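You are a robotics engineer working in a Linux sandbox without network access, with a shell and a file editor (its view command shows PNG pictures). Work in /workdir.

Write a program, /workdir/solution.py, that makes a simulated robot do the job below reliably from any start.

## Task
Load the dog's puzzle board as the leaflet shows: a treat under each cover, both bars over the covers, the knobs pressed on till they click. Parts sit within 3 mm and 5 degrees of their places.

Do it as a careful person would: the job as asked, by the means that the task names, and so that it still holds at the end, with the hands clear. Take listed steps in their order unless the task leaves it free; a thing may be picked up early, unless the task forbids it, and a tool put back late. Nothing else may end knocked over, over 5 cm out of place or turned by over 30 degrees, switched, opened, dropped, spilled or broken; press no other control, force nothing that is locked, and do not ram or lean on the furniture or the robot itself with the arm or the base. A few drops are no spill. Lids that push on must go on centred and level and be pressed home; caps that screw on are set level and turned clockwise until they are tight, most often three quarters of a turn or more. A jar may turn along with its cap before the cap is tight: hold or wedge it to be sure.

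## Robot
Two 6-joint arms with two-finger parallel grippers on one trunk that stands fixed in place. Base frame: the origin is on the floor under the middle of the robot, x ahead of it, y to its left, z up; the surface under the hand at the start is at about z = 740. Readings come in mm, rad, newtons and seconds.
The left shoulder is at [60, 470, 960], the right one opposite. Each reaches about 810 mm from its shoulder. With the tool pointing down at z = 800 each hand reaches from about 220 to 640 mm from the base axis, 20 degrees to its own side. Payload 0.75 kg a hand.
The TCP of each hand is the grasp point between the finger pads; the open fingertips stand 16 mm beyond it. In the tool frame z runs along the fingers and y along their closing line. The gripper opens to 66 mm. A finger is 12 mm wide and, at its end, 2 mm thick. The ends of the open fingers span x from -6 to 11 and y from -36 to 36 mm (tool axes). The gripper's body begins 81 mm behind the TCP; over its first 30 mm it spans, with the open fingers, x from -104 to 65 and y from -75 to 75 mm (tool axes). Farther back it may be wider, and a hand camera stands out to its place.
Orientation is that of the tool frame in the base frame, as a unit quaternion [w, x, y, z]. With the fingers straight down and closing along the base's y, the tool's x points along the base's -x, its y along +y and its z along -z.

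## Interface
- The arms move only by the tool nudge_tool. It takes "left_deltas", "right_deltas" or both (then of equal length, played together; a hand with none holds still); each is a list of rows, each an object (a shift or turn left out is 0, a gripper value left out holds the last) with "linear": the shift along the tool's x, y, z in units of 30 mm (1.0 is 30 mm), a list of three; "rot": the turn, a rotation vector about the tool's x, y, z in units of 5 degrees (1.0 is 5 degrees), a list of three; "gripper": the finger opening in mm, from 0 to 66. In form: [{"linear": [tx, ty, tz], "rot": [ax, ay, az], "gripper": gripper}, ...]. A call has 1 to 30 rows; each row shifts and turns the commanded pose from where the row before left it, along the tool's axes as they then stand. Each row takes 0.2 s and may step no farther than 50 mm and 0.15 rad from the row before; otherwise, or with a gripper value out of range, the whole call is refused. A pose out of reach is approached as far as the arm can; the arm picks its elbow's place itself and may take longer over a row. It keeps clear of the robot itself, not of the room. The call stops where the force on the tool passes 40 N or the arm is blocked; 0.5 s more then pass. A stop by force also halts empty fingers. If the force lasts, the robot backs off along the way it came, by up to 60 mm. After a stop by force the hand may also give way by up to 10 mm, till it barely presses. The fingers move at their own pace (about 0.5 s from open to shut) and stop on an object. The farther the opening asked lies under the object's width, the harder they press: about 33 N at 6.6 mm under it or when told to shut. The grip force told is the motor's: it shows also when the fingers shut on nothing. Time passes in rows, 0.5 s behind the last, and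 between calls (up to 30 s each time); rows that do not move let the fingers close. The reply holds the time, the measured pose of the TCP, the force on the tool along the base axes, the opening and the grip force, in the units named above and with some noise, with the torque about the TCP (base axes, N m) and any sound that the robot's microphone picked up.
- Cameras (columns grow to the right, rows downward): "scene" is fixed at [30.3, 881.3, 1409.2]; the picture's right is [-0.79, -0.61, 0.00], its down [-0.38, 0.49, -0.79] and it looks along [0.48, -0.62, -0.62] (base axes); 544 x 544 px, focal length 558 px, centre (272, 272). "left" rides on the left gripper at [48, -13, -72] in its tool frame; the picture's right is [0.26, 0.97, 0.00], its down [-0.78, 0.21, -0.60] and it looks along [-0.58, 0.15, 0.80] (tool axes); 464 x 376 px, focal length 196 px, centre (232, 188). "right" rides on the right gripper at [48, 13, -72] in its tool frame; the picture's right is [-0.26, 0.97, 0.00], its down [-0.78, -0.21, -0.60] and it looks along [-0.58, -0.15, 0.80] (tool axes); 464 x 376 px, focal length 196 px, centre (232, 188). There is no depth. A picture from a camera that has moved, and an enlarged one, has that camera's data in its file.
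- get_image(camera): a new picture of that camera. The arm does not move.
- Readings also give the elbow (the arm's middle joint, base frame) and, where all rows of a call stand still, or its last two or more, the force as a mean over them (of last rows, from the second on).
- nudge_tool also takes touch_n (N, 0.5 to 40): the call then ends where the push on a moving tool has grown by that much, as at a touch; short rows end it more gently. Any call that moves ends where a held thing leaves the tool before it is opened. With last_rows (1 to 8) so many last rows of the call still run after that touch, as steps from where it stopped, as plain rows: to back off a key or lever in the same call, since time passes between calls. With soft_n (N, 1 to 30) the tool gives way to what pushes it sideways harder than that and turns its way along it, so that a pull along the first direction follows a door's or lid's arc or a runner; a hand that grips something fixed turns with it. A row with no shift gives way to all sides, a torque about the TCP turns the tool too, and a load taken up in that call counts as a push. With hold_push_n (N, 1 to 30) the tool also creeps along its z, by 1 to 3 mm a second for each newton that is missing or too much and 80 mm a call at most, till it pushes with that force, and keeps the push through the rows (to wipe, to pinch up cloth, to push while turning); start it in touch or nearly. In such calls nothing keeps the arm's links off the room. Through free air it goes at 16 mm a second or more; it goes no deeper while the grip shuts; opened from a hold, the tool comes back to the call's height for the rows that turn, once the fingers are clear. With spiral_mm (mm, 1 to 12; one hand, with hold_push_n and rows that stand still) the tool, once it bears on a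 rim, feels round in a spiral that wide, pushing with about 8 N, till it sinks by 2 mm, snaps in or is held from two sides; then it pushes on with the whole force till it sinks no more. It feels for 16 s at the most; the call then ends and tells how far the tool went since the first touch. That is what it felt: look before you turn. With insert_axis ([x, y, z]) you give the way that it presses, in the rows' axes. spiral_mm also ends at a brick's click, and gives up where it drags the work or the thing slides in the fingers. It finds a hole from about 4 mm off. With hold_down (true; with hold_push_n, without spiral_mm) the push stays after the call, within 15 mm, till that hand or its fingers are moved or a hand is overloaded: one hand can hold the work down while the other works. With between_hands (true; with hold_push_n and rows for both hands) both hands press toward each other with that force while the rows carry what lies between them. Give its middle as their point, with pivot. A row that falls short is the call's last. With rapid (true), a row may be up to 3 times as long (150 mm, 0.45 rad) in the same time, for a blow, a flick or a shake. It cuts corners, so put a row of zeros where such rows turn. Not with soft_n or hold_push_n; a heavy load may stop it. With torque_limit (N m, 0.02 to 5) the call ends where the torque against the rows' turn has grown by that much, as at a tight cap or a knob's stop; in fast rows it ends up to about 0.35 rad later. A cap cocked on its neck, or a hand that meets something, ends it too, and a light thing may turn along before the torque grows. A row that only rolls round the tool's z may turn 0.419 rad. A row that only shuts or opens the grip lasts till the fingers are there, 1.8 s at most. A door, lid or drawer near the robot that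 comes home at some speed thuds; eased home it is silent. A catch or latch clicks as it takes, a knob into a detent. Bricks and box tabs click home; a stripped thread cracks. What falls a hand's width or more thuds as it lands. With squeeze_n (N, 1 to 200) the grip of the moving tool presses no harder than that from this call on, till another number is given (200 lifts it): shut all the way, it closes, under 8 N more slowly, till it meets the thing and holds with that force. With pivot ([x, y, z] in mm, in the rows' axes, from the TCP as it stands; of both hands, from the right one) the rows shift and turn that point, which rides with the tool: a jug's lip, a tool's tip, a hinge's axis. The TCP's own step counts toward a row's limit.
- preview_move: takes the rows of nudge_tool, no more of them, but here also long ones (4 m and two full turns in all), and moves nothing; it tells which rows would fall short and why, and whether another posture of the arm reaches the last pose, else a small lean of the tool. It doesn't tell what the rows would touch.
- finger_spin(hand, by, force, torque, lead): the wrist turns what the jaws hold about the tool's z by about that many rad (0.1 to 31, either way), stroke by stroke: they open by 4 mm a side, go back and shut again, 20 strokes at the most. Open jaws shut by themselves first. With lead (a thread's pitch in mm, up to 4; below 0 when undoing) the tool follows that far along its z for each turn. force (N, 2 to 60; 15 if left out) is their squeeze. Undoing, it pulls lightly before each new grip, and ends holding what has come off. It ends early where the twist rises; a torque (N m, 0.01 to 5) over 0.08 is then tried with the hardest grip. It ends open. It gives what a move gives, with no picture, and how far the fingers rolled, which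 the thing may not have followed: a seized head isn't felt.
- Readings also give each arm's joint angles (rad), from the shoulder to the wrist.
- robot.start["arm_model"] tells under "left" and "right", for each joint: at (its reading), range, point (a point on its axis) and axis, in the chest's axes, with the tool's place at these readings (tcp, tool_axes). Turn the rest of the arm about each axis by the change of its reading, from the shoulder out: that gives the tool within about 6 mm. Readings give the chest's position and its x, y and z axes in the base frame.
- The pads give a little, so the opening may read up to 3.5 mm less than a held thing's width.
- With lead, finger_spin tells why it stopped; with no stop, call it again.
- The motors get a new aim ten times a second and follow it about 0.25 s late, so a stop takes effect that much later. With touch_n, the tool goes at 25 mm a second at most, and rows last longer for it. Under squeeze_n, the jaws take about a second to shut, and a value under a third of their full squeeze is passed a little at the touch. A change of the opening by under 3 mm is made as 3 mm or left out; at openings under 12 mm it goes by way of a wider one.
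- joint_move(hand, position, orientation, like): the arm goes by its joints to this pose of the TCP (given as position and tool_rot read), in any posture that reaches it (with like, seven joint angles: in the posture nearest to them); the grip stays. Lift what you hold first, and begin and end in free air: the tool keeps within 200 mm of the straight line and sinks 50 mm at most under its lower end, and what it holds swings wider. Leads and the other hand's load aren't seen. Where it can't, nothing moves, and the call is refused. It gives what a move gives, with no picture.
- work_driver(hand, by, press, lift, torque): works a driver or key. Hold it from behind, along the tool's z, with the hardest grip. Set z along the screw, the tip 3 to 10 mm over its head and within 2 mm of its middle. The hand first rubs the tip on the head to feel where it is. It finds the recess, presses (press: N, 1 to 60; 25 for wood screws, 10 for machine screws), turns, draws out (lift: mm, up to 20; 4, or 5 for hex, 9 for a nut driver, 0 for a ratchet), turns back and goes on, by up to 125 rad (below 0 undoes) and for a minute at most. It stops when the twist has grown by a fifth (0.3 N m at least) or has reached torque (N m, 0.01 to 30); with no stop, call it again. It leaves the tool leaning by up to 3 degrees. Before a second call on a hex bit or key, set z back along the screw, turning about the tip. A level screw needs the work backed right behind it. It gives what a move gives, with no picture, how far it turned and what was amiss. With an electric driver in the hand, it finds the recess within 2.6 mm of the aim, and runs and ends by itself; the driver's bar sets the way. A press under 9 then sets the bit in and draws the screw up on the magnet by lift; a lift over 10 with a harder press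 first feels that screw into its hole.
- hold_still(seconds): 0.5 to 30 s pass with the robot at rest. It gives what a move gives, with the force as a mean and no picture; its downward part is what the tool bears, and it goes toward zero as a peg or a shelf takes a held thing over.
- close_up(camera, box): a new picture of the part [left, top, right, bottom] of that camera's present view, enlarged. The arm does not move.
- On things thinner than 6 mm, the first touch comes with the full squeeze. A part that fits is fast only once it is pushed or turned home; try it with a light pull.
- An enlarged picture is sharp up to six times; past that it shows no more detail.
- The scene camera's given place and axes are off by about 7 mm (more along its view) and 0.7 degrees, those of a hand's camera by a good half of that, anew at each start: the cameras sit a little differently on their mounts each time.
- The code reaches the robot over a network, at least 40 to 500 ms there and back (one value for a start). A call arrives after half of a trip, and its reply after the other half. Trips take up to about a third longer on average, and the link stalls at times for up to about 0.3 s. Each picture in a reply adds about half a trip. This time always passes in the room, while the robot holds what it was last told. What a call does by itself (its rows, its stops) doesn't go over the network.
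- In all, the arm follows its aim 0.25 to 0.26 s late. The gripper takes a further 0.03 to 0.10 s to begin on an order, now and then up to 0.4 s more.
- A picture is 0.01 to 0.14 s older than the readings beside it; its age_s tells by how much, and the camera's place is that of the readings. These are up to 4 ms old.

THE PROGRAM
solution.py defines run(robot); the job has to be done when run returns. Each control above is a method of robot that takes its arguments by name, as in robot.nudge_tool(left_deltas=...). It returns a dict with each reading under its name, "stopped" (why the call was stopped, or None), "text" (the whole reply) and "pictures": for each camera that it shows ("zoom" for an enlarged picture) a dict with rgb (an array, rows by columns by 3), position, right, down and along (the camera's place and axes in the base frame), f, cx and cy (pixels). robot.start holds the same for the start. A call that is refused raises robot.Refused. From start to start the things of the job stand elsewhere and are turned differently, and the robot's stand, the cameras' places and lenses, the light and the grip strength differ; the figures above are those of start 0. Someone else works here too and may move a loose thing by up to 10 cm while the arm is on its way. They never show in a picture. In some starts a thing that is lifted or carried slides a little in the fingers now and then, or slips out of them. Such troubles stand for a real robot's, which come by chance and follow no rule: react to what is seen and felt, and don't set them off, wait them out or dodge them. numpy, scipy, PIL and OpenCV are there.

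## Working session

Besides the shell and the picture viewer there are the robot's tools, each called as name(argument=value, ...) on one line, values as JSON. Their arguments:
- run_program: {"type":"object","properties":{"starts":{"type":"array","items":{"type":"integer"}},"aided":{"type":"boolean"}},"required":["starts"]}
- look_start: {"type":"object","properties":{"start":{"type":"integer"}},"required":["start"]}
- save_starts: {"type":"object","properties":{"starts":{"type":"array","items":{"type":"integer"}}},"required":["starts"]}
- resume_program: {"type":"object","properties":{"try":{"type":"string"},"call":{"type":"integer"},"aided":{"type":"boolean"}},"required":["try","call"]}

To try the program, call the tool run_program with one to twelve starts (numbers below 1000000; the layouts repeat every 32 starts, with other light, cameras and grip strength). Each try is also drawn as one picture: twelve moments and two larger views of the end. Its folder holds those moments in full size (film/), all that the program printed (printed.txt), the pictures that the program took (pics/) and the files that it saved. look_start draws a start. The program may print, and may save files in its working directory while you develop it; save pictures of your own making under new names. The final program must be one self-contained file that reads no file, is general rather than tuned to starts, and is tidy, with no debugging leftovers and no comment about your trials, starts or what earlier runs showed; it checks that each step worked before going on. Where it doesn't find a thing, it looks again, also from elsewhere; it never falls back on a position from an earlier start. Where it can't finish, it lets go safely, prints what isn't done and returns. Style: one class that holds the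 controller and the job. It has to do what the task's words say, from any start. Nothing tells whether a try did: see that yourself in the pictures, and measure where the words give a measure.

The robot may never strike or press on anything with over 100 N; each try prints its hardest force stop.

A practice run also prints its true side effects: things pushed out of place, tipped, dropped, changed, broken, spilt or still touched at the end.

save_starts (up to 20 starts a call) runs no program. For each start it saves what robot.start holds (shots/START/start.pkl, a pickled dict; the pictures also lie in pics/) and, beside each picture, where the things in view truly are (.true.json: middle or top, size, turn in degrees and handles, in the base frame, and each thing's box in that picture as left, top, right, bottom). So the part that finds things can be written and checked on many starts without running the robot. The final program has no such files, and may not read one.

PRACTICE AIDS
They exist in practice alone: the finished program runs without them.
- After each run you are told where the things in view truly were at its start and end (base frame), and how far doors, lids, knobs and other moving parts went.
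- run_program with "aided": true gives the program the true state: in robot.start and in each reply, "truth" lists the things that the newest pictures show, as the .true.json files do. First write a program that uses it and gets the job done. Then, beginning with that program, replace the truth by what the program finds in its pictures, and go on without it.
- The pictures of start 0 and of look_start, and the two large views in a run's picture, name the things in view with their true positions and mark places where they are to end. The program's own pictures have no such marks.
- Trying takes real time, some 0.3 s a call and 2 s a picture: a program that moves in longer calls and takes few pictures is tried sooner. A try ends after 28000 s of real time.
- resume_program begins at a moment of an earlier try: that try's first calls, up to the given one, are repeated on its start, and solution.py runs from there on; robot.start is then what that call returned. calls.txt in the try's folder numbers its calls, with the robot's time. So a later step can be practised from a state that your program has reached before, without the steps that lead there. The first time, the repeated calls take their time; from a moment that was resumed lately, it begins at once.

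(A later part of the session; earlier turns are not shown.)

```bash
cd /workdir && sed -n 345,430p src/a_head.py; cat src/c_sight.py
```

```text
    return view.open[np.clip(spots[..., 1], 0, height - 1).astype(int),
                     np.clip(spots[..., 0], 0, width - 1).astype(int)] > 0


def sampled(view, spots):
    spots = np.clip(spots, -9, 9999)
    return cv2.remap(view.rgb, spots[..., 0], spots[..., 1], cv2.INTER_LINEAR,
                     borderMode=cv2.BORDER_REPLICATE)


def contour(view, kind, pose, screens):
    """Yields the visible stretches of a thing's edges: points and outward normals in its frame."""
    camera = inv(pose) @ view.pose
    eye = camera[:3, 3]
    loops = [(edge, None) for edge in kind.rims]
    for body in kind.solids:
        seen = carry(inv(camera), body.points)
        ahead = seen[:, 2] > 8
        if body.colour and ahead.sum() > 3:
            hull = cv2.convexHull(np.float32(seen[ahead, :2] / seen[ahead, 2:]), clockwise=True,
                                  returnPoints=False)[:, 0]
            loops.append((rim(body.colour, body.points[ahead][hull], by_tint=1.), body))
    for edge, owner in loops:
        points, ways = dotted(edge.points, kind.pitch)
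        bevel = edge.bevel
        if bevel:
            lip = bevel * (unit(np.cross(ways, UP)) - UP)
            points = points + lip * ((np.cross(points - eye, ways) * lip).sum(1) > 0)[:, None]
        clear = shown(view, pixels(view, carry(pose, points)))
        points, ways, clear = points[clear], ways[clear], clear[clear]
        for body in kind.solids:
            if body is not owner:
                blends = owner is not None and body.colour == edge.colour
                clear &= ~pierces(body, eye, points, *((.7, np.inf) if blends else (-.2 - bevel, .99)))
        for screen in screens:
            into = inv(screen.pose) @ pose
            for body in screen.kind.solids:
                clear &= ~pierces(body, carry(into, eye), carry(into, points), 1.5, .97)
        if clear.any():
            yield edge, owner is None, points[clear], unit(np.cross(points - eye, ways)[clear])


def edges(view, kind, pose, span, screens):
    """Seeks each edge point along its normal; a row holds point, normal, offset, pixel size, found."""
    rows = [np.zeros((0, 9))]
    for edge, is_rim, points, normals in contour(view, kind, pose, screens):
        places, across = carry(pose, points), normals @ pose[:3, :3].T
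        pixel = .5 / norm(pixels(view, places + .5 * across) - pixels(view, places), axis=1)
        stride = np.maximum(span / 16, .4 * pixel)
        offsets = stride[:, None] * np.arange(-20, 21)
        rgb = sampled(view, pixels(view, places[:, None] + offsets[..., None] * across[:, None]))
        alike = likeness(rgb, view.arm.cast, edge.colour)
        change = rgb[:, 3:-5] - rgb[:, 5:-3]
        strength = edge.by_tint * norm(change, axis=2) * (alike[:, :-8] - alike[:, 8:]).clip(0)
        if is_rim:
            channel = np.insert(TINTS[edge.colour], 1, 0).argmax()
            bright = alike * rgb[..., channel]
            strength += np.sqrt((bright[:, 3:-5] - bright[:, 5:-3]).clip(0)
                                * (change[..., channel] + .3 * norm(change, axis=2)).clip(0))
        before, at, after = strength[:, :-2], strength[:, 1:-1], strength[:, 2:]
        peaks = at * ((at >= before) & (at > after))
        best = np.arange(len(points)), peaks.argmax(1)
        between = .5 * (before - after)[best] / np.minimum((before - 2 * at + after)[best], -1e-6)
        offset = (best[1] - 15 + between.clip(-.5, .5)) * stride
        rows.append(np.c_[points, normals, offset, pixel, peaks[best] > 3])
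    return np.vstack(rows)


def belief(shifts, turns):
    """How firmly a guess is held that may be off by so many mm and degrees."""
    return np.diag(np.r_[shifts, np.multiply(turns, DEGREE)] ** -2.)


def reframed(prior, pose):
    """A belief in a thing's own frame, from one given in a frame in which the thing has this pose."""
    rotation, place = pose[:3, :3], pose[:3, 3]
    seen = np.block([[rotation, np.cross(place, rotation.T).T], [np.zeros((3, 3)), rotation]])
    return seen.T @ prior @ seen


def standing(sideways, height, tipped, turned):
    return belief((sideways, sideways, height), (tipped, tipped, turned))


def track(views, kind, guess, prior, spans, screens=()):
    """Fits a thing's pose to its edges, seeking them within each span in turn.
    # Seeing

    def look(self, arm):
        """Takes a picture with the hand's camera, whose place also tells the joints more finely."""
        picture = self.robot.get_image(camera=arm.hand)['pictures'][arm.hand]
        camera = shift(*picture['position'])
        camera[:3, :3] = Rotation.from_matrix(
            np.array([picture['right'], picture['down'], picture['along']]).T).as_matrix()
        arm.lenses.append(to_twist(inv(arm.shoulder @ forward(arm.q)) @ camera))
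        arm.lens = from_twist(np.median(arm.lenses, 0))
        arm.q = inverse(inv(arm.shoulder) @ camera @ inv(arm.lens))
        view = Record(arm=arm, q=arm.q, gap=arm.gap, lens=arm.lens, focal=picture['f'],
                      centre=np.array([picture['cx'], picture['cy']]) - .5,
                      rgb=cv2.GaussianBlur(np.float32(picture['rgb']), (0, 0), .7))
        self.orient(view)
        return view

    def orient(self, view):
        """Works out where the camera stood and which pixels the fingers leave open."""
        tool = self.tool(view.arm, view.q)
        view.pose = tool @ view.arm.mount @ view.lens
        hidden = np.zeros(view.rgb.shape[:2], np.uint8)
        for side in (-1, 1):
            sections = [carry(tool, finger_section(section, view.gap, side)) for section in FINGER]
            for pair in zip(sections, sections[1:]):
                spots = np.int32(np.clip(pixels(view, np.vstack(pair)), -9999, 9999))
                cv2.fillConvexPoly(hidden, cv2.convexHull(spots), 1)
        margin = 2 * int(view.focal / (90 if view.arm.offsets.any() else 16)) + 1
        view.open = np.pad(1 - cv2.dilate(hidden, np.ones((margin, margin)))[3:-3, 3:-3], 3)

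    def from_above(self, view, height):
        """The picture laid out on the map, for that height, and the cells that it shows."""
        places = np.dstack([CELLS, np.full(CELLS.shape[:2], self.table + height)])
        spots = pixels(view, places)
        steep = unit(view.pose[:3, 3] - places)[..., 2] > .42
        return sampled(view, spots), shown(view, spots) & steep & (CELLS[..., 0] > PLATFORM_FRONT)

    def balance(self, arm, views):
        """Takes the camera's colour cast from the commonest tint before the robot, the table's."""
        middle = (abs(CELLS - [470, 0]) < [230, 520]).all(-1)
        tints = np.vstack([chroma(rgb[known & middle]) for rgb, known in
                           (self.from_above(view, 0) for view in views)])
        tint = np.median(tints, 0)
        for reach in (.3, .15, .08, .05, .05):
            tint = np.median(tints[norm(tints - tint, axis=1) < reach], 0)
        arm.cast = np.float32(tint - TINTS['table'])

    def note_bare(self, view):
        rgb, known = self.from_above(view, 0)
        self.bare |= known & (likeness(rgb, view.arm.cast, 'table') > .5)

    def things(self, without=None):
        """The things whose place is known, brought up to date with the board and the hands."""
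        for part in self.parts:
            if part.seat is not None:
                part.pose = self.board.pose @ part.seat
        for arm in self.arms:
            if arm.held:
                arm.held.pose = self.tool(arm) @ arm.hold
        return [thing for thing in [self.board] + self.parts
                if thing is not without and thing.pose is not None]

    def screens(self, thing):
        """The other things that may stand between a camera and this one."""
        others = self.things(thing)
        if thing is self.board:
            return [other for other in others if other.seat is None or other.kind.width > 20]
        return others[1:] if thing.kind is TREAT else others

    def spot(self, view, kind, level=0., prior=LEVEL):
        """Every fit of this kind of thing that the view bears out, so far above the table."""
        rgb, known = self.from_above(view, level + kind.face)
        signal = np.float32(known * (2 * likeness(rgb, view.arm.cast, kind.colour) - 1))
        long = kind.symmetry == 1
        yaws = np.arange(0, np.pi, 5 * DEGREE) if long else np.arange(0, 2 * np.pi / kind.symmetry, .35)
        if not hasattr(kind, 'stencils'):
            kind.stencils = [stencil(kind, yaw) for yaw in yaws]
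        scores = np.array([cv2.filter2D(signal, -1, pattern, borderType=cv2.BORDER_CONSTANT)
                           for pattern in kind.stencils])
        fits = []
        for _ in range(10):
            k, i, j = np.unravel_index(scores.argmax(), scores.shape)
            if scores[k, i, j] < .8:
                break
            place = shift(*CELLS[i, j], self.table + level)
            tries = toppled(kind) if prior is FALLEN else turn(2, yaws[k] + [0, np.pi] if long else yaws)
            spans = COARSE[2 * (kind is TREAT):]
            screens = [thing for thing in self.things() if thing.seat is not None and thing.kind is BAR]
            fits.append(max((track([view], kind, place @ lie, reframed(prior, lie), spans, screens)
                             for lie in tries), key=lambda fit: fit.score))
            taken = np.zeros(known.shape, np.uint8)
            paint(taken, carry(place @ turn(2, yaws[k]), ring(kind.outline, 16, 0) * (1 + .4 * long)), 1)
            scores[:, taken > 0] = 0
        return [fit for fit in fits if fit.score > .7 and fit.share > .5 - .25 * bool(screens)]

    def sight(self, views, kind):
        """Fits of this kind of part as it stands on the table, each from a single view."""
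        least = .92 if kind is TREAT or kind is KNOB else 0  # the leaflet's print can look like these
        return [fit for view in views for fit in self.spot(view, kind, kind.floor) if fit.score > least]

    def hunt(self, views, kind):
        """Fits of this kind of part at any height and tilt, scored by how well all views bear them out."""
        fits, screens = [], self.things()
        ways = [(kind.floor, LEVEL), (BOARD_TOP, LEVEL), (12, ASKEW), (36, ASKEW), (60, ASKEW)]
        for level, prior in ways + [(0, FALLEN), (BOARD_TOP, FALLEN)] * bool(kind.falls):
            for fit in (fit for view in views for fit in self.spot(view, kind, level, prior)):
                if tilt(fit.pose) < 142 * DEGREE and self.plausible(kind, fit.pose):
                    checks = [track([view], kind, fit.pose, standing(3, 3, 1, 2), FINE, screens)
                              for view in near(views, fit.pose, 470)]
                    scores = [check.score - norm((check.pose - fit.pose)[:3, 3]) / 60
                              for check in checks if check.visible > .4]
                    if len(scores) > (prior is FALLEN or level != kind.floor):
                        fit.score = np.mean(scores) - .07 * (prior is not LEVEL)
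                        fits.append(fit)
        return [fit for fit in fits if fit.score > .62]

    def take_stock(self, views, finder):
        """Gives a pose to each missing part that the finder makes out in these views."""
        for kind in {id(part.kind): part.kind for part in self.parts if part.pose is None}.values():
            for fit in sorted(finder(views, kind), key=lambda fit: -fit.score - .2 * min(fit.share, 1)):
                part = next((part for part in self.parts if part.kind is kind and part.pose is None), None)
                if part and self.plausible(kind, fit.pose):
                    part.seat = next((seat for seat in self.fittings(kind) if norm(
                        to_twist(inv(self.board.pose @ seat) @ fit.pose) / ([5] * 3 + [.2] * 3)) < 1.4), None)
                    part.pose = self.right_way_round(views, fit.pose) if kind is BAR else fit.pose

    def plausible(self, kind, pose):
        """Whether a new find is within reach, and not just a piece of something that is known."""
        middle = carry(pose, [0, 0, kind.face / 2])
        for other in self.things():
            inside = carry(inv(other.pose), middle)
            beyond = (other.kind.outline[:, :2] @ inside[:2] - other.kind.outline[:, 2]).max()
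            top = np.inf if other.kind is kind is TREAT else min(other.kind.face + 3, RECESS_FLOOR - 3)
            if beyond < 7 and -7 < inside[2] < top:
                return False
        corners = carry(pose, ring(kind.outline, 0, 0))[:, :2] @ [1, 1j]
        return abs(np.subtract.outer(corners, self.shoulders)).min() < 735

    @staticmethod
    def right_way_round(views, pose):
        """A bar's pose with its uneven middle holes where the views show them; None if they don't."""
        ways, scores = turn(2, np.array([0, np.pi])), np.zeros(2)
        for view in views:
            fit = track([view], BAR_ENDS, pose, standing(5, 1.5, .5, 3), COARSE[2:])
            if fit.visible > .9 and fit.score > .75:
                scores += [track([view], BAR_MIDDLE, fit.pose @ way, standing(*[.01] * 4), (2.5,)).score
                           for way in ways]
        return pose @ ways[scores.argmax()] if np.ptp(scores) > .35 else None

    def forget(self, thing):
        if thing is self.board:
            thing.lost = True
        else:
            thing.last, thing.pose, thing.seat, thing.looks = thing.pose[:3, 3], None, None, 0

    def refit(self, views, thing, prior, least=.7, looks=None):
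        """Measures a thing anew, near where it should be; tells whether it is there."""
        screens = self.screens(thing)
        fit = track(views, looks or thing.kind, thing.pose, prior, FINE, screens)
        if fit.score < .88:
            fit = max(fit, track(views, looks or thing.kind, thing.pose, prior, COARSE, screens),
                      key=lambda fit: fit.score)
        if fit.score > least:
            thing.pose = fit.pose
        return fit.score > least

    def refit_board(self, view):
        self.board.pose = levelled(self.board.pose, self.table)
        self.board.lost = not self.refit([view], self.board, ON_TABLE, .55)
        if self.board.lost:
            raise RuntimeError('the board is not where it was')

    def viewpoint(self, arm, target, swing, elevation, distance, roll):
        """The tool pose from which the camera sees the target, above the fingers in its picture."""
        bearing = swing + np.arctan2(*(target - arm.shoulder[:3, 3])[1::-1])
        lens = arm.lens[:3, 3]
        ray = unit(np.array([-.27, -lens[1] / 150, 1.]))
        pose = pointing(bearing, np.pi / 2 - elevation - np.arcsin(-ray[0])) @ turn(2, roll)
        return shift(*target) @ pose @ shift(*-(lens + distance * ray))

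    def look_from(self, arm, pose):
        self.travel(arm, pose)
        if not arm.held and arm.gap < 60:
            self.grip(arm, 66)
        return self.look(arm)

    def circle(self, target, height, rolls):
        """Yields views of the target from different sides, as steep as an arm can take them."""
        arm = next((arm for arm in self.arms if arm.held), None) or min(
            self.arms, key=lambda arm: norm(target - arm.shoulder[:3, 3]) + 90 * arm.parked)
        for roll in sorted(rolls, reverse=bool(arm.q[5] > 0)):
            roll += self.dice.uniform(-.2, .2)
            for elevation in np.arange(80, 20, -5) * DEGREE:
                pose = self.aloft(arm, self.viewpoint(arm, target, 0, elevation, height / np.sin(elevation), roll))
                if within_range(self.joints(arm, pose), .12) and pose[0, 3] < FARTHEST_VIEW:
                    yield self.look_from(arm, pose)
                    break

    def sweep(self, arm, twist=0.):
        """Pictures of all the table that lies within this arm's reach."""
        views = []
        for radius, lean, bearings in ((400, -5, (-.25, .4, 1.)), (520, 25, (.85, .35, -.1))):
            for bearing in bearings:
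                swing = turn(2, arm.signs[0] * (bearing + twist / 2))
                pose = arm.shoulder @ swing @ shift(radius, 0, 20) @ pointing(twist, lean * DEGREE)
                views.append(self.look_from(arm, pose))
        return views

    def search(self, part):
        """Looks for a missing part where it was last, and at every third try all over the table."""
        part.looks += 1
        if part.last is not None and part.looks % 3:
            target = np.r_[part.last[:2] + self.dice.uniform(-40, 40, 2) * (part.looks > 1), self.table + 20]
            views = list(self.circle(target, 310 if part.kind is BAR else 240, (-1.1, 0, 1.1)))
        else:
            views = [view for arm in self.arms for view in self.sweep(arm, self.dice.uniform(-.5, .5))]
        for other in self.things(self.board):
            if other.seat is None:
                fits = [track([view], other.kind, other.pose, standing(8, 2, 1, 10), spans, self.screens(other))
                        for view in near(views, other.pose, 330) for spans in (FINE, COARSE)]
                if max((fit.score for fit in fits if fit.visible > .7), default=1) < .55:
                    self.forget(other)
        for view in views:
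            self.note_bare(view)
            self.notice_treats(view)
        self.take_stock(views, self.hunt)

    def notice_treats(self, view):
        """Books the treats that the view shows in wells taken for empty; tells whether there were any."""
        held = [arm.held for arm in self.arms if arm.held]
        loose = [part for part in self.parts if part.kind is TREAT and part.seat is None
                 and not any(part is other for other in held)]
        fits = [(seat, track([view], TREAT.seated, self.board.pose @ seat, standing(4, 2, 1, 20), COARSE[2:], held))
                for seat in self.vacancies(TREAT) if near([view], self.board.pose @ seat, 280)]
        filled = [seat for seat, fit in fits if fit.score > .8 and fit.share > .72]
        for seat, part in zip(filled, sorted(loose, key=lambda part: part.pose is not None)):
            part.seat, part.pose = seat, self.board.pose @ seat
        return bool(filled and loose)

    def find_board(self, views, prior=LEVEL):
        fits = [fit for view in views for fit in self.spot(view, self.board.kind, prior=prior)]
        if fits:
            self.board.pose = max(fits, key=lambda fit: fit.score + .05 * fit.share).pose
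        return bool(fits)

    def regain_board(self):
        """Looks for the board where it should be, and failing that all over the table."""
        for view in self.circle(self.board.pose[:3, 3], 320, [self.dice.uniform(-1, 1)]):
            self.note_bare(view)
            if self.refit([view], self.board, standing(10, 1.5, .5, 5), .75) or self.find_board([view]):
                self.board.lost = False
                return
        self.board.lost = not self.find_board([view for arm in self.arms for view in self.sweep(arm)])

    def study_board(self, arm, count=8):
        """Views the board from the most varied postures, and fits it in each view."""
        target = carry(self.board.pose, [0, 0, BOARD_TOP])
        poses = np.array([self.viewpoint(arm, target, swing, elevation * DEGREE, distance, roll)
                          for swing in (-.9, -.45, 0, .45, .9) for elevation in (42, 55, 70, 85)
                          for distance in (230, 280) for roll in (-1.1, -.5, 0, .5, 1.1)])
        postures = self.joints(arm, poses)
        usable = (within_range(postures, .15) & (poses[:, 2, 3] > self.table + 125)
                  & (poses[:, 0, 3] < FARTHEST_VIEW))
        poses, postures = poses[usable], postures[usable] * [2, 1.5, 1, 1.5, 1.5, .7]
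        chosen = [norm(postures - postures.mean(0), axis=1).argmin()]
        while len(chosen) < count:
            chosen.append(norm(postures[:, None] - postures[chosen], axis=2).min(1).argmax())
        sightings = []
        for k in chosen[:1] + sorted(chosen[1:], key=lambda k: postures[k, 5]):
            view = self.look_from(arm, poses[k])
            guesses = [fit.pose for fit in self.spot(view, self.board.kind, prior=UNCALIBRATED)]
            fits = [track([view], self.board.kind, guess, standing(30, 30, 5, 5), (20,) + COARSE)
                    for guess in guesses + [self.board.pose]]
            fit = max(fits, key=lambda fit: fit.score)
            if fit.score > .8 and fit.share > .6:
                doubt = inv(fit.info) + np.diag([.3] * 3 + [.001] * 3) ** 2
                sightings.append(Record(view=view, camera=inv(fit.pose) @ view.pose,
                                        weight=inv(np.linalg.cholesky(doubt))))
        return sightings

    def calibrate(self, sightings):
        """Fits joint offsets and camera mounts so that all sightings show one level board."""
        rough = levelled(self.board.pose, self.table)
        doubt = np.r_[50, 50, 4, .2, np.tile(np.r_[[.02, .008, .008, .04, .04, .04], [3.5] * 3, [.005] * 5], 2)]

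        def misses(values):
            self.board.pose = rough @ shift(*values[:3]) @ turn(2, values[3])
            for arm, own in zip(self.arms, values[4:].reshape(2, -1)):
                arm.offsets, arm.mount = own[:6], from_twist(own[6:12])
                arm.base = arm.shoulder @ turn(0, own[12]) @ turn(1, own[13])
            return np.array([s.weight @ to_twist(s.camera @ inv(
                self.tool(s.view.arm, s.view.q) @ s.view.arm.mount @ s.view.lens) @ self.board.pose)
                for s in sightings])

        best = least_squares(lambda x: np.r_[misses(x * doubt).ravel(), x], np.zeros(len(doubt)),
                             loss='soft_l1', f_scale=3).x
        agree = norm(misses(best * doubt), axis=1) < 8
        self.table = self.board.pose[2, 3]
        return all(sum(ok for ok, s in zip(agree, sightings) if s.view.arm is arm) >= 6 for arm in self.arms)

    def survey(self):
        """Calibrates the arms on the board and finds the parts."""
        views, twist = [], self.dice.uniform(-.3, .3) * bool(self.arms[0].lenses)
        for arm in self.arms:
            self.anchor(arm)
        for arm in self.arms:
            own = self.sweep(arm, twist)
            self.balance(arm, own)
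            views += own
        if not self.find_board(views, UNCALIBRATED):
            raise RuntimeError('the board is not to be seen')
        sightings = [sighting for arm in self.arms[::-1] for sighting in self.study_board(arm)]
        if not (sightings and self.calibrate(sightings)):
            raise RuntimeError('the views of the board do not agree')
        views += [sighting.view for sighting in sightings]
        for view in views:
            self.orient(view)
            self.note_bare(view)
        self.take_stock(views, self.sight)
        for thing in self.things():
            if thing.kind is not TREAT:  # under the treats is their tray
                paint(self.bare, carry(thing.pose, ring(thing.kind.outline, 14, 0)), 1)
        return True
```

```bash
cd /workdir && cat src/d_plan.py; cat dev/base.py dev/tail_job.py dev/resume.py
```

```text
    # Planning

    def relief(self, without=None):
        """How high the known things stand on each cell of the map, with a margin."""
        heights = np.float32(CELLS[..., 0] < PLATFORM_FRONT + 6) * np.float32(PLATFORM_TOP - self.table)
        things = [thing for thing in self.things(without) if not any(thing is arm.held for arm in self.arms)]
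        bodies = [carry(thing.pose, body.points) for thing in things for body in thing.kind.solids]
        if without is not self.board:
            paint(heights, bodies.pop(0), BOARD_TOP + 3)
            for kind in COVERS.values():
                recess = self.board.pose @ kind.seats[0]
                paint(heights, carry(recess, ring(kind.outline, 0, 0)), RECESS_FLOOR + 2)
        for points in sorted(bodies, key=lambda points: points[:, 2].max()):
            paint(heights, points, points[:, 2].max() - self.table + 4)
        return cv2.dilate(heights, np.ones((3, 3)))

    def room(self, without=None):
        """How far each cell is from the nearest one that is not known to be free table."""
        free = self.bare.copy()
        if without:
            paint(free, carry(without.pose, ring(without.kind.outline, 20, 0)), 1)
        free = cv2.morphologyEx(free, cv2.MORPH_CLOSE, np.ones((4, 4)))
        free[self.relief(without) > 0] = 0
        return CELL * cv2.distanceTransform(np.pad(free, 1), cv2.DIST_L2, 5)[1:-1, 1:-1]

    def clear(self, heights, points):
        return (points[:, 2] - self.table > heights[cell_of(points)]).all()

    def strain(self, arm, poses):
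        """How awkward it is to come down to each of these tool poses; infinite out of reach."""
        q = self.joints(arm, poses)
        reached = within_range(q) & within_range(self.joints(arm, raised(poses, 80)), -.07)
        cost = (((1.15 - q[..., 2]).clip(0) / .4) ** 2 + ((.7 - q[..., 4]).clip(0) / .3) ** 2
                + ((q[..., 1] - 1.1).clip(0) / .05) ** 2 + (q[..., 3] / 1.2) ** 2 + (q[..., 5] / 2.4) ** 4)
        return np.where(reached, cost, np.inf)

    @staticmethod
    def fingertips_at(height, yaw, lean):
        """The tool pose whose pads are over the origin and whose lowest tip is at that height."""
        return (shift(0, 0, height + 6.5 * np.cos(lean) + 5.5 * abs(np.sin(lean)))
                @ pointing(yaw, lean) @ shift(*-PAD))

    def vacancies(self, kind):
        taken = [part.seat for part in self.parts if part.kind is kind and part.seat is not None]
        return [seat for seat in kind.seats if all(apart(seat, other) > 20 for other in taken)]

    def fittings(self, kind):
        """Every pose on the board in which this kind of part is still wanted."""
        return np.array([seat @ turn(2, 2 * np.pi * k / kind.symmetry)
                         for seat in self.vacancies(kind) for k in range(kind.symmetry)])

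    def stopovers(self, part):
        """Free places on the table, and how awkward it is to take the part to a seat from each."""
        kind = part.kind
        places = shift(*self.dice.uniform([220, -480], [680, 700], (5000, 2)).T, self.table)
        places = places @ turn(2, self.dice.uniform(-np.pi, np.pi, len(places)))
        edge = dotted(ring(kind.outline, 0, 0), 15)[0]
        room = self.room(part)[cell_of(edge @ places[:, :3, :3].swapaxes(1, 2) + places[:, None, :3, 3])].min(1)
        usable = np.flatnonzero(room > 20)[:500]
        places, costs = places[usable], np.full(len(usable), np.inf)
        grasps = self.fingertips_at(kind.tips, *self.approaches(kind, STEEPEST - 5))
        seats = self.board.pose @ self.fittings(kind)
        for arm in self.arms:
            reach = norm((places - arm.shoulder)[:, :2, 3], axis=1)
            for grasp in grasps[::1 + len(grasps) // 60]:
                if self.choose_place(arm, part, inv(grasp), seats, 0) is not None:
                    costs = np.minimum(costs, self.strain(arm, places @ grasp) + ((reach - 420) / 50) ** 2)
        return places, costs + (45 / room[usable]) ** 2

    @staticmethod
    def approaches(kind, steepest):
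        yaws, leans = np.meshgrid(np.arange(kind.sides) * 2 * np.pi / kind.sides,
                                  np.arange(-20, steepest + 1, 5) * DEGREE)
        return yaws.ravel(), leans.ravel()

    def choose_grasp(self, part, places, extra, steepest):
        """The easiest way to grip the part so that it can be set down at one of these places."""
        kind = part.kind
        yaws, leans = self.approaches(kind, steepest)
        grasps = self.fingertips_at(kind.tips, yaws, leans)
        slants = (part.pose @ grasps)[:, 2, 1]
        costs = np.full((len(self.arms), len(grasps), len(places)), np.inf)
        for arm, own in zip(self.arms, costs):
            first = self.strain(arm, part.pose @ grasps) + (leans / .3) ** 2 + (slants / .2) ** 2
            first += self.dice.random(len(first)) * part.grasps
            able = np.isfinite(first)
            own[able] = first[able, None] + 2 * self.strain(arm, places @ grasps[able, None]) + extra
        heights = self.relief(part)
        gaps = [(gap, gripper_points(gap)) for gap in (kind.width + 22, kind.width + 10)]
        body = gripper_body(kind)
        for _ in range(400):
            side, k, place = np.unravel_index(costs.argmin(), costs.shape)
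            if np.isinf(costs[side, k, place]):
                break
            gap = next((gap for gap, points in gaps
                        if self.clear(heights, carry(part.pose @ grasps[k], points))), None)
            if gap is None:
                costs[:, k] = np.inf
            elif self.clear(heights, carry(raised(places[place], kind.release) @ grasps[k], body)):
                return Record(arm=self.arms[side], grasp=grasps[k], gap=gap, cost=costs[side, k, place])
            else:
                costs[:, k, place] = np.inf
        return None

    def choose_pinch(self, part):
        """The easiest way to grip a part that has fallen over by the faces at its upper edge, or None."""
        kind, heights, gap = part.kind, self.relief(part), part.kind.width + 18
        ways, middle = turn(2, np.arange(0, 360, 10) * DEGREE), kind.solids[0].points[:, 2].max() / 2
        reaches = (kind.outline[:, 2:] / (kind.outline[:, :2] @ ways[:, :2, 0].T).clip(1e-3)).min(0)
        grasps = ways @ shift(reaches - 8, 0, middle) @ turn(1, -np.pi / 2)
        grasps = np.vstack([grasps @ turn(2, roll) @ shift(*-PAD) for roll in (-np.pi / 2, np.pi / 2)])
        tools = part.pose @ grasps
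        plans = [Record(arm=arm, grasp=grasp, gap=gap, cost=cost + 9 * (1 + tool[2, 2]))
                 for arm in self.arms for grasp, tool, cost in zip(grasps, tools, self.strain(arm, tools))
                 if np.isfinite(cost) and self.clear(heights, carry(tool, gripper_points(gap)))]
        return min(plans, key=lambda plan: plan.cost + self.dice.random() * part.grasps, default=None)

    def choose_place(self, arm, part, hold, places, extra):
        """The index of the easiest of these places for a part held like that, or None."""
        goals = raised(places, part.kind.release) @ inv(hold)
        costs = 2 * self.strain(arm, goals) + extra
        if np.isinf(costs).all():
            return None
        heights, body = self.relief(part), gripper_body(part.kind)
        return next((k for k in np.argsort(costs)[:np.isfinite(costs).sum()]
                     if self.clear(heights, carry(goals[k], body))), None)

    def remoteness(self, thing, middles, facings, room):
        """How far the board's seats lie beyond easy reach, or how hard it is to get at a bar's middle."""
        def beyond(reach, bar_middles):
            rays = (bar_middles - self.shoulders[:, None]) / facings
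            leaning = 105 * abs(rays.real / rays)  # the fingers can only lean along a bar
            return (abs(rays) - leaning - reach).clip(0)

        if thing is self.board:
            seats = np.multiply.outer(np.array(WELLS + POSTS) @ [1, 1j], facings) + middles
            return (norm((abs(np.subtract.outer(seats, self.shoulders)) - 590).clip(0), axis=(0, -1)) / 2
                    + sum(beyond(560, middles + facings * flat(seat)[0]).sum(0) for seat in BAR.seats))
        beside = room[cell_of(middles + np.outer([25j, -25j], facings))].min(0)
        return beyond(470, middles).min(0) + 2 * (40 - beside).clip(0)

    def choose_path(self, thing, start, way, tips):
        """An arm and its easiest poses for leading the shut fingertips along a straight way, or None."""
        heights, points, leans = self.relief(thing), gripper_points(0), np.arange(0, 51, 2.5) * DEGREE
        spots = start + np.outer(np.linspace(0, 1, 2 + int(norm(way) / 40)), way)
        for arm in sorted(self.arms, key=lambda arm: norm(start - arm.shoulder[:3, 3])):
            yaws = np.arctan2(*(spots - arm.shoulder[:3, 3]).T[1::-1])
            tools = shift(*spots.T)[:, None] @ self.fingertips_at(tips, yaws[:, None], leans)
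            efforts = self.strain(arm, tools) + (leans / .3) ** 2
            tools = tools[np.arange(len(spots)), efforts.argmin(1)]
            if np.isfinite(efforts.min(1)).all() and all(self.clear(heights, carry(tool, points)) for tool in tools):
                return Record(arm=arm, path=inv(thing.pose) @ tools)
        return None

    def choose_drag(self, thing):
        """The pull by one of its holes that, with up to two more to follow, leaves the thing nearest."""
        kind, room = thing.kind, self.room(thing)
        lying = np.atleast_1d(*flat(thing.pose))
        now = self.remoteness(thing, *lying, room)
        first = pulls = slides(kind, *lying, room, self.shoulders)
        roots, spent = np.arange(len(first.way)), abs(first.way) / 40
        costs = totals = spent + self.remoteness(thing, first.middle, first.facing, room)
        for _ in range(2):
            best = np.argsort(totals)
            cells = np.round([pulls.middle.real / 30, pulls.middle.imag / 30, np.angle(pulls.facing) / .17])
            best = best[np.sort(np.unique(cells[:, best], axis=1, return_index=True)[1])[:150]]
            pulls = slides(kind, pulls.middle[best], pulls.facing[best], room, self.shoulders)
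            roots, spent = roots[best[pulls.origin]], spent[best[pulls.origin]] + 12 + abs(pulls.way) / 40
            totals = spent + self.remoteness(thing, pulls.middle, pulls.facing, room)
            np.minimum.at(costs, roots, totals)
        for k in np.argsort(costs)[:min((costs < now - 18).sum(), 200)]:
            hole, way, end = (np.array([z[k].real, z[k].imag, 0]) for z in (first.hole, first.way, first.middle))
            pull = self.choose_path(thing, carry(thing.pose, hole), way + kind.pull.slack * unit(way), kind.pull.tips)
            if pull:
                pull.end = shift(*end + self.table * UP) @ turn(2, np.angle(first.facing[k]))
                pull.outward = unit(way) @ unit((thing.pose - pull.arm.shoulder)[:3, 3] * [1, 1, 0])
                return pull
        return None


import pickle, time, traceback
LOG=open('log.txt','w')
def log(*a): print(*a,file=LOG,flush=True)
_track=track
def dg(t): return np.r_[t[:3],t[3:]/DEGREE]
class Spy:
    def __enter__(s):
        global track
        s.fits=[]; s.old=track
        def spy(*a,**k):
            f=s.old(*a,**k); f.guess,f.kind,f.screens=a[2],a[1],a[5] if len(a)>5 else (); s.fits.append(f); return f
        track=spy; return s.fits
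    def __exit__(s,*a):
        global track
        track=s.old
class Eye:
    def __init__(s,robot): s.robot=robot; s.truth=None
    def __getattr__(s,k): return getattr(s.robot,k)
    def get_image(s,**k):
        r=s.robot.get_image(**k); s.truth=r.get('truth'); return r
class Dev(PuzzleLoader):
    views=[]; n=0; marks=[]
    def index(self,thing): return [p is thing for p in [self.board]+self.parts].index(True)
    def call(self,control,**k):
        self.n+=1; r=super().call(control,**k)
        extra=[l for l in r['text'].split('\n') if l.strip() and not l.startswith(('left_','right_','chest','t:','stops so far','stopped in','truth')) and 'joints allow a turn' not in l]
        if r['stopped'] or extra: log(f'   [{self.n}] TEXT',(r['stopped'] or '').split(';')[0],'|',' | '.join(extra)[:300])
        return r
    def look(self,arm):
        self.n+=1; v=super().look(arm); v.n=self.n
        self.views.append(dict(n=self.n,hand=arm.hand,q=v.q,gap=v.gap,focal=v.focal,centre=v.centre,lens=v.lens,t=self.reply['t'],fits=[],truth=self.robot.truth,
            things=[(p.name,p.pose,p.seat) for p in [self.board]+self.parts])); return v
    def calibrate(self,sightings):
        ok=super().calibrate(sightings)
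        log('calib',ok,len(sightings),self.table,np.array([norm(s.weight@to_twist(s.camera@inv(self.tool(s.view.arm,s.view.q)@s.view.arm.mount@s.view.lens)@self.board.pose)) for s in sightings]))
        return ok
    def survey(self):
        r=super().survey()
        for p in [self.board]+self.parts: log(p.name,None if p.pose is None else (p.pose[:3,3],round(heading(p.pose)/DEGREE,1)))
        return r
    def note(self,thing,f):
        self.views[-1]['fits'].append((self.index(thing),f.guess,f.pose,None,[(p.name,p.pose) for p in f.screens]))
    def refit(self,views,thing,*more,**kw):
        with Spy() as fits: ok=super().refit(views,thing,*more,**kw)
        f=max(fits,key=lambda f:f.score); self.note(thing,f)
        log(f'   [{views[-1].n}] refit {thing.name} {ok} score {f.score:.2f} share {f.share:.2f} n{len(fits)} moved',dg(to_twist(inv(f.guess)@f.pose)),f'z {f.pose[2,3]-self.table:.1f}')
        if kw.get('looks'): log('   RESULT',thing.name,dg(to_twist(inv(f.guess)@f.pose)),f'{f.score:.2f}')
        return ok
    def gauge(self,arm,view,**k):
        u=arm.hold
        with Spy() as fits: super().gauge(arm,view,**k)
        slid=np.allclose(self.tool(arm)@arm.hold,fits[1].pose)
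        off=lambda f: dg(to_twist(shift(*-PAD)@inv(self.tool(arm))@f.pose@inv(u)@shift(*PAD)))
        self.note(arm.held,fits[slid])
        log(f'   [{view.n}] gauge','SLID' if slid else '',arm.held.name,*[f'{f.score:.2f} {off(f)}' for f in fits[:2]])
    def trim(self,arm,goal,point,pace=4.):
        e=lambda: np.r_[carry(goal,point)-carry(self.tool(arm),point),to_twist(goal@inv(self.tool(arm)))[3:]/DEGREE]
        a=e(); super().trim(arm,goal,point,pace)
        log(f'      [{self.n}] trim',a,'->',e(),'F',arm.force.round())
    def glide(self,arm,goals,pace=25.):
        super().glide(arm,goals,pace)
        log(f'      [{self.n}] glide {arm.hand} to',goals[-1][:3,3],'miss',goals[-1][:3,3]-self.tool(arm)[:3,3],'q',arm.q)
    def push(self,arm,force,*a,**k):
        b=self.tool(arm); super().push(arm,force,*a,**k); log(f'   [{self.n}] PUSH {force} moved',self.tool(arm)[:3,3]-b[:3,3],'clicked',self.pressed and self.pressed.clicked)
    def grip(self,arm,gap,squeeze=200):
        b=self.tool(arm); super().grip(arm,gap,squeeze); log(f'      [{self.n}] grip {gap} -> {arm.gap}',self.reply[arm.hand+'_finger_force'],'moved',self.tool(arm)[:3,3]-b[:3,3])
    def approach(self,arm,thing,grasp,gap,above):
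        log(f'[{self.n}] APPROACH {thing.name} {arm.hand} at',thing.pose[:3,3],f'{heading(thing.pose)/DEGREE:.0f} tilt {tilt(thing.pose)/DEGREE:.0f} lean {180-tilt(grasp)/DEGREE:.0f} gap {gap} t {self.reply["t"]}')
        super().approach(arm,thing,grasp,gap,above); log('   arrived',dg(to_twist(inv(thing.pose@grasp)@self.tool(arm))))
    def fit(self,arm,seat):
        log(f'[{self.n}] FIT {arm.held.name} {arm.hand}',seat[:3,3],f'lean {180-tilt(arm.hold)/DEGREE:.0f}')
        super().fit(arm,seat)
    def let_go(self,arm,*a):
        p=arm.held
        if p.seat is not None: log('   letgo',p.name,dg(to_twist(inv(self.board.pose@p.seat)@self.tool(arm)@arm.hold)))
        super().let_go(arm,*a)
    def set_down(self,arm): log(f'[{self.n}] SETDOWN',arm.held.name); super().set_down(arm)
    def search(self,part):
        log(f'[{self.n}] SEARCH',part.name,part.last,part.looks); before=[p.pose is None for p in self.parts]
        super().search(part)
        for p,b in zip(self.parts,before):
            if b!=(p.pose is None): log('   FOUND' if b else '   FORGOT',p.name,b and (p.pose[:3,3],round(heading(p.pose)/DEGREE),round(tilt(p.pose)/DEGREE)))
    def notice_treats(self,view):
        with Spy() as fits: r=super().notice_treats(view)
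        for f in fits:
            if f.score>.7: log(f'   [{view.n}] WELL',(inv(self.board.pose)@f.guess)[:2,3],f'score {f.score:.2f} share {f.share:.2f}',dg(to_twist(inv(f.guess)@f.pose)))
        return r
    def choose_drag(self,thing):
        p=super().choose_drag(thing); log('DRAG',thing.name,thing.pose[:3,3],round(heading(thing.pose)/DEGREE),round(float(self.remoteness(thing,*np.atleast_1d(*flat(thing.pose)),self.room(thing))[0])),p and (p.path[0][:2,3],p.path[-1][:2,3]-p.path[0][:2,3],p.end[:2,3],round(heading(p.end)/DEGREE))); return p
    def persist(self,turns,step,*arguments):
        def wrapped(*a):
            self.marks.append((self.n,pickle.dumps(self.state())))
            try: return step(*a)
            except RuntimeError as e: log(f'[{self.n}] SETBACK',e); raise
        return super().persist(turns,wrapped,*arguments)
    def state(self):
        P=[self.board]+self.parts
        return dict(arms=[{**vars(a),'held':a.held and self.index(a.held)} for a in self.arms],table=self.table,bare=np.packbits(self.bare),things=[{k:v for k,v in vars(p).items() if k!='kind'} for p in P])
    def restore(self,S):
        P=[self.board]+self.parts
        for p,t in zip(P,S['things']): vars(p).update(t)
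        for a,o in zip(self.arms,S['arms']): vars(a).update(o); a.held=a.held and P[a.held]
        self.table=S['table']; self.bare=np.unpackbits(S['bare'])[:self.bare.size].reshape(self.bare.shape).copy()
        self.book_covers()

def begin(robot,cls=None):
    np.set_printoptions(precision=1,suppress=True,linewidth=250,floatmode='fixed')
    if RESUME:
        import base64,zlib
        n,S,model=pickle.loads(zlib.decompress(base64.b64decode(RESUME)))
        robot.start.setdefault('arm_model',model)
    d=(cls or Dev)(Eye(robot))
    if RESUME:
        d.n=n; d.restore(pickle.loads(S)); d.survey=lambda:True
        if any(p.grasps for p in d.parts): d.draw_board=lambda:True
    return d
def end(d): pickle.dump(dict(views=d.views,marks=d.marks,state=d.state()),open('log.pkl','wb'))
_centre=PuzzleLoader.centre
def centre(self,treat,off): log(f'[{self.n}] CENTRE',treat.seat[:2,3],dg(off)); _centre(self,treat,off)
Dev.centre=centre
def run(robot):
    d=begin(robot); t=time.process_time()
    try: d.work()
    except Exception as e: print('ERR',traceback.format_exc()[-900:]); log('ERR',e)
    print('cpu',round(time.process_time()-t),'t',d.reply['t'],'fitted',sum(p.seat is not None for p in d.parts))
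    end(d)
import sys,pickle,zlib,base64
# usage: resume.py RUN n  (the last mark at or before n) | resume.py none
if sys.argv[1]=='none': open('dev/state.py','w').write('\nRESUME=None\n'); sys.exit()
L=pickle.load(open(f'runs/{sys.argv[1]}/log.pkl','rb'))
n,S=[m for m in L['marks'] if m[0]<=int(sys.argv[2])][-1]
model=pickle.load(open('shots/0/start.pkl','rb'))['arm_model']
open('dev/state.py','w').write('\nRESUME=%r\n'%base64.b64encode(zlib.compress(pickle.dumps((n,S,model)))).decode()); print('resume at call',n)
```

```bash
cd /workdir && cat src/e_job.py; cat dev/tail_drop.py
```

```text
    # Handling

    def approach(self, arm, thing, grasp, gap, above):
        """Comes down to a thing in two stages, measuring it at each, and ends at the grasp."""
        prior = standing(10, 2.5 if thing.kind is TREAT else 1.3, 1, 10)
        if self.perched(thing):
            prior = reframed(standing(10, 4, 5, 10), shift(*-thing.pose[:3, 3]) @ thing.pose)
        up = way_out(thing.pose @ grasp)
        self.travel(arm, raised(raised(thing.pose @ grasp, above, up), 45))
        self.grip(arm, gap)
        for low in (False, True):
            if low:
                self.glide(arm, [raised(thing.pose @ grasp, above, up)], 12)
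            view, before = self.look(arm), thing.pose
            self.note_bare(view)
            if thing is self.board:
                self.refit_board(view)
            elif not self.refit([view], thing, prior):
                self.forget(thing)
                raise RuntimeError(f'the {thing.name} is not where it was')
            if apart(before, thing.pose) > 12:
                raise RuntimeError(f'the {thing.name} has moved')
        goal = thing.pose @ grasp
        self.settle(arm, raised(goal, above - 3, up), within=3)
        self.descend(arm, goal, PAD, up=up)
        if (self.tool(arm) - goal)[:3, 3] @ up > 5:
            self.rise(arm, 40, up)
            raise RuntimeError(f'the fingers were held up at the {thing.name}')

    def perched(self, thing):
        return thing.pose[2, 3] > self.table + 12 or tilt(thing.pose) > 5 * DEGREE

    @staticmethod
    def holds(arm, kind):
        return kind.width - 6 < arm.gap < kind.width + 3

    def drag(self, thing):
        """Draws a thing nearer with the shut fingertips in a hole; tells whether there was a way."""
        pull = self.choose_drag(thing)
        if pull is None:
            return False
        arm = pull.arm
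        self.approach(arm, thing, pull.path[0], 0, thing.kind.face - thing.kind.pull.tips + 14)
        sinking = thing.kind.pull.give * (1 + pull.outward)  # under load, the soft arm sinks as it pushes away
        path, thing.pose = raised(thing.pose @ pull.path, sinking - 5), pull.end
        self.forget(thing)
        self.glide(arm, path, 5)
        self.relax(arm)
        self.rise(arm, 70)
        return True

    def fetch(self, parts):
        """Picks up the handiest of these parts, for its seat or else for a nearer place."""
        plans = [(self.choose_grasp(part, self.board.pose @ self.fittings(part.kind), 0, STEEPEST), part)
                 for part in parts]
        if not any(plan for plan, _ in plans):
            plans = [(self.choose_pinch(part) if part.kind.falls and tilt(part.pose) > 70 * DEGREE
                      else self.choose_grasp(part, *self.stopovers(part), 55), part) for part in parts]
        plans = [(plan, part) for plan, part in plans if plan]
        if plans:
            self.pick(*min(plans, key=lambda pair: pair[0].cost))
        elif not (parts[0].kind is BAR and (any(map(self.drag, parts)) or self.move_over())):
            self.forget(parts[0])
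            raise RuntimeError(f'there is no way to grip the {parts[0].name}')

    def move_over(self):
        """Shifts a fitted bar to the other seat if just one arm reaches that; tells whether it did."""
        seats, grasps = self.fittings(BAR), self.fingertips_at(BAR.tips, *self.approaches(BAR, STEEPEST))
        places = self.board.pose @ seats
        if any(self.strain(arm, places[0] @ grasps).min() > 1 for arm in self.arms):
            for bar in (part for part in self.parts if part.kind is BAR and part.done):
                if plan := self.choose_grasp(bar, places, 0, STEEPEST):
                    bar.seat, bar.done = None, False
                    self.pick(plan, bar)
                    self.fit(plan.arm, seats[0])
                    return True
        return False

    def pick(self, plan, part):
        part.grasps, part.misses = part.grasps + 1, 0
        arm, kind = plan.arm, part.kind
        self.approach(arm, part, plan.grasp, plan.gap, kind.height - kind.tips + 10)
        self.settle(arm, part.pose @ plan.grasp, within=1.5 if kind is TREAT else 3)
        self.grip(arm, 0, kind.squeeze)
        if not self.holds(arm, kind):
            self.grip(arm, plan.gap)
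            self.forget(part)
            self.rise(arm, 40, way_out(self.tool(arm)))
            raise RuntimeError(f'the {part.name} was not gripped')
        pads = plan.grasp @ shift(*PAD)
        off = to_twist(inv(self.tool(arm) @ shift(*PAD)) @ part.pose @ pads)
        arm.held = part
        arm.hold = shift(*PAD) @ from_twist(off * [1, 0, 1, 0, 1, 0]) @ inv(pads)
        self.rise(arm, 50)
        self.gauge(arm, self.look(arm), trusted=True)

    def gauge(self, arm, view, trusted=False):
        """Measures how the part lies in the fingers.

        Over the board a glossy part's sides mirror the wood, so only a clear slide counts there.
        Too little of a treat shows to tell a slide.
        """
        kind, screens, tool = arm.held.kind, self.screens(arm.held), self.tool(arm)
        pose, pinch = tool @ arm.hold, shift(*-PAD) @ arm.hold
        firm = track([view], kind, pose, reframed(belief(kind.firmness, (1, 1.5, 4)), pinch), FINE, screens)
        slid = track([view], kind, pose, reframed(belief((8, .5, 8), (1, 20, 5)), pinch), COARSE, screens)
        if kind is not TREAT and slid.score > max(.7, firm.score + (.2 if slid.score > .93 else .35)):
            arm.hold = inv(tool) @ slid.pose
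        elif (trusted or kind is BAR) and firm.score > .7:
            arm.hold = inv(tool) @ firm.pose

    def deliver(self, arm):
        """Fits what the arm holds, or sets it down where it can be gripped better."""
        part = arm.held
        if part.clicked:
            return self.let_go(arm)
        part.seat = None
        seats = self.fittings(part.kind)
        k = self.choose_place(arm, part, arm.hold, self.board.pose @ seats, 0)
        if k is None or part.misses > 2 or tilt(arm.hold) < np.pi - (STEEPEST + 6) * DEGREE:
            return self.set_down(arm)
        part.misses += 1
        self.fit(arm, seats[k])

    def set_down(self, arm):
        part = arm.held
        places, costs = self.stopovers(part)
        if tilt(arm.hold) < 110 * DEGREE:  # pinched, it is put down on its far edge and drops onto its underside
            places = places @ resting(part.kind, from_twist(np.r_[0, 0, 0, .6 * np.cross(UP, arm.hold[2, :3])]))
        k = self.choose_place(arm, part, arm.hold, places, costs)
        if k is None:
            raise RuntimeError(f'there is no place for the {part.name}')
        goal = places[k] @ inv(arm.hold)
        self.travel(arm, raised(goal, 15))
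        self.descend(arm, raised(goal, -2), arm.hold[:3, 3])
        self.let_go(arm)
        self.forget(part)

    def let_go(self, arm):
        self.relax(arm)
        kind = self.release(arm).kind
        self.grip(arm, kind.width + kind.spare)
        self.rise(arm, 55, way_out(self.tool(arm)))

    def fit(self, arm, seat):
        """Lines the part up over its seat by sight, lowers it, feels it in and lets go."""
        part, kind = arm.held, arm.held.kind

        def over(height):
            return raised(self.board.pose @ seat, height) @ inv(arm.hold)

        def height():
            return (self.tool(arm) @ arm.hold - self.board.pose @ seat)[2, 3]

        self.travel(arm, over(kind.entry + 40))
        view = self.look(arm)
        self.gauge(arm, view)
        self.refit_board(view)
        if kind is TREAT and self.notice_treats(view):
            return
        self.glide(arm, [over(kind.entry + 15)], 10)
        view = self.look(arm)
        self.gauge(arm, view)
        self.refit([view], self.board, ON_TABLE, .6)
        point = arm.hold[:3, 3]
        self.descend(arm, over(kind.entry + 4), point)
        self.settle(arm, over(max(height(), kind.entry + 4)), point, .6 if kind is BAR else 1.1)
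        part.seat, self.pressed = seat, part if kind is KNOB else None
        self.descend(arm, over(kind.release), point, 0 if kind is TREAT else kind.entry)
        if kind is KNOB or (kind is not TREAT and height() > 2.5):
            self.push(arm, 18 if kind is KNOB else 8, spiral_mm=4)
        if height() > kind.release + 6.5 and not part.clicked:
            self.rise(arm, kind.entry + 20)
            raise RuntimeError(f'the {part.name} did not go in')
        if kind is TREAT:
            self.settle(arm, over(min(height(), kind.release + 2)), point, 1.1)
        self.let_go(arm)

    def hover(self, kind, pose, gap):
        """Brings the fingertips just over the top of a part on the board; gives the arm, its goal and their point."""
        yaws, leans = self.approaches(kind, STEEPEST)
        tips = np.c_[PAD[0] + 5.5 * (leans / .2).clip(-1, 1), 0 * leans, FINGER[0][0] + 0 * leans]
        touches = raised(pose, kind.height) @ pointing(yaws, leans) @ shift(*-tips.T)
        costs = np.array([self.strain(arm, self.board.pose @ touches) + (leans / .15) ** 2 for arm in self.arms])
        side, k = np.unravel_index(costs.argmin(), costs.shape)
        arm = self.arms[side]
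        self.travel(arm, raised(self.board.pose @ touches[k], 35))
        self.grip(arm, gap)
        self.refit_board(self.look(arm))
        goal = self.board.pose @ touches[k]
        self.descend(arm, raised(goal, 7), tips[k])
        self.settle(arm, raised(goal, 7), tips[k], 1.1)
        return arm, goal, tips[k]

    def press(self, knob):
        """Presses a knob home with the shut fingertips."""
        self.pressed = knob
        arm, goal, tip = self.hover(KNOB, knob.seat, 0)
        self.descend(arm, raised(goal, 2), tip)
        self.push(arm, 30, .4)
        self.rise(arm, 40)

    def centre(self, treat, off):
        """Slides a treat to the middle of its well, with the fingertips resting on it and the wrist alone."""
        lying = treat.seat @ from_twist(off)
        way = (treat.seat - lying)[:3, 3] * [1, 1, 0]
        arm, goal, tip = self.hover(TREAT, lying, 6)
        self.trim(arm, raised(goal, -4), tip)
        for _ in range(2):
            if arm.force[2] < 3.5:
                self.trim(arm, raised(self.tool(arm), -2), tip)
        start, end = self.tool(arm), carry(self.tool(arm), tip) + self.board.pose[:3, :3] @ way
        for _ in range(6):
            now = self.tool(arm)
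            error = np.r_[(end - carry(now, tip))[:2], -off[5] - to_twist(now @ inv(start))[5]]
            if norm(error / [.6, .6, DEGREE]) < 1:
                break
            move = np.linalg.solve(jacobian(arm.q + arm.offsets, tip)[[0, 1, 5], 3:], .7 * error)
            self.trim(arm, self.tool(arm, arm.q + np.r_[0, 0, 0, move]), tip)
        self.rise(arm, 30)

    def book_covers(self):
        self.board.kind = board_kind([part.kind for part in self.parts if part.seat is not None])

    def inspect(self, part):
        """Counts the part as done if views from two sides show it sitting in its seat."""
        kind, seat, views = part.kind, part.seat, []
        self.book_covers()
        for view in self.circle(carry(self.board.pose @ seat, 10 * UP), 230 if kind is BAR else 150, (-.8, .8)):
            before = self.board.pose
            self.refit_board(view)
            for earlier in views:
                earlier.pose = self.board.pose @ inv(before) @ earlier.pose
            views.append(view)
        part.seat, part.pose = None, self.board.pose @ seat
        self.book_covers()
        prior = standing(5, .7, .5, 15) if kind is TREAT else standing(5, 4, 6, 8)
        seen = views and self.refit(views, part, prior, looks=kind.seated)
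        off = to_twist(inv(self.board.pose @ seat) @ part.pose)
        faults = np.array([norm(off[:2]), off[2], norm(off[3:5]) / DEGREE, abs(off[5]) / DEGREE])
        right = part.clicked or (seen and (faults < kind.limits).all())
        if not (right or (seen and kind is TREAT)):
            if not seen:
                self.forget(part)
            raise RuntimeError(f'the {part.name} does not sit right')
        part.seat, part.misses = seat, part.misses + 1
        self.book_covers()
        if kind is KNOB and not part.clicked:
            self.press(part)
        elif not right and part.misses < 8:
            self.centre(part, off)
        else:
            part.done = True
            if not right:
                print(f'A treat lies {faults[0]:.1f} mm and {faults[3]:.0f} degrees off in its well.')

    # The job

    def draw_board(self):
        """Draws the board nearer by a pull; tells when it is as near as it gets."""
        if self.board.lost:
            return self.regain_board()
        return not self.drag(self.board)

    def advance(self, stage):
        """Does the next thing for the parts of this stage; tells when they are all done."""
        for arm in self.arms:
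            if arm.held and not self.holds(arm, arm.held.kind):
                self.forget(self.release(arm))
        due = [part for part in stage if not part.done]
        if not due:
            return True
        found = [part for part in due if part.pose is not None]
        if self.board.lost:
            return self.regain_board()
        for arm in self.arms:
            if arm.held:
                return self.deliver(arm)
        for part in due:
            if part.seat is not None:
                return self.inspect(part)
        for part in due + self.parts:
            if part.pose is None and (part.looks < 2 or not found):
                return self.search(part)
        return self.fetch([part for part in found if self.perched(part)] or found)

    def retire(self):
        """Puts down whatever is held and takes both hands out of the way."""
        for arm in self.arms:
            if arm.held and arm.held.clicked:
                self.let_go(arm)
            elif arm.held:
                arm.held.seat = None
                self.set_down(arm)
        for arm in self.arms:
            self.park(arm)
        return True

    @staticmethod
    def persist(turns, step, *arguments):
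        """Repeats a step until it tells that its work is done; a setback only costs a turn."""
        for _ in range(turns):
            try:
                if step(*arguments):
                    return True
            except RuntimeError as setback:
                print(f'Setback: {setback}.')
        return False

    def work(self):
        if self.persist(3, self.survey):
            self.persist(14, self.draw_board)
            for stage in (self.parts[:6], self.parts[6:12], self.parts[12:14], self.parts[14:]):
                if not self.persist(6 * len(stage) + 25, self.advance, stage):
                    break
        self.persist(5, self.retire)
        left = [part.name for part in self.parts if not part.done]
        print(f'Not fitted: {", ".join(left)}.' if left else 'The puzzle board is loaded.')
import os
class Dropper(Dev):
    """Lets each part fall once on its way, to test the recovery."""
    dropped=[]
    def travel(self,arm,goal):
        p=arm.held
        if p and self.index(p) in self.which and not any(p is o for o in self.dropped) and apart(goal,self.board.pose)<170 and apart(goal,self.tool(arm))>90:
            self.dropped.append(p); now=self.tool(arm); a,b=self.aloft(arm,now),self.aloft(arm,goal)
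            f=1-self.luck.uniform(0,min(1,(260 if p.kind is BAR else 170)/apart(a,b)))
            qa,qb=self.joints(arm,a),self.joints(arm,b); mid=self.tool(arm,qa+(qb-qa)*f); mid[2,3]=a[2,3]+(b[2,3]-a[2,3])*f
            super().travel(arm,mid)
            log(f'[{self.n}] DROP',p.name,(inv(self.board.pose)@self.tool(arm)@arm.hold)[:3,3])
            self.forget(self.release(arm)); self.grip(arm,50); self.fell=p; raise RuntimeError('dropped')
        super().travel(arm,goal)
    fell=None
    def look(self,arm):
        v=super().look(arm); p=self.fell
        if p and self.robot.truth:
            C=[t for t in self.robot.truth if p.name in t['name'] and 'tray' not in t['name']]
            if C:
                c=min(C,key=lambda t:norm(np.subtract(t['centre'],p.last)[:2])); self.fell=None
                log('   LANDED',p.name,carry(inv(self.board.pose),c['centre']),'tilt',c['tilt'])
        return v
def run(robot):
    d=begin(robot,Dropper); d.luck=np.random.default_rng(int(robot.start['pictures']['scene']['rgb'].sum())); d.which=[d.luck.integers(1,7),d.luck.integers(7,13),d.luck.integers(13,15),d.luck.integers(15,17)]; t=time.process_time()
    try: d.work()
    except Exception as e: print('ERR',traceback.format_exc()[-900:]); log('ERR',e)
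    print('cpu',round(time.process_time()-t),'t',d.reply['t'],'fitted',sum(p.seat is not None for p in d.parts))
    end(d)
```

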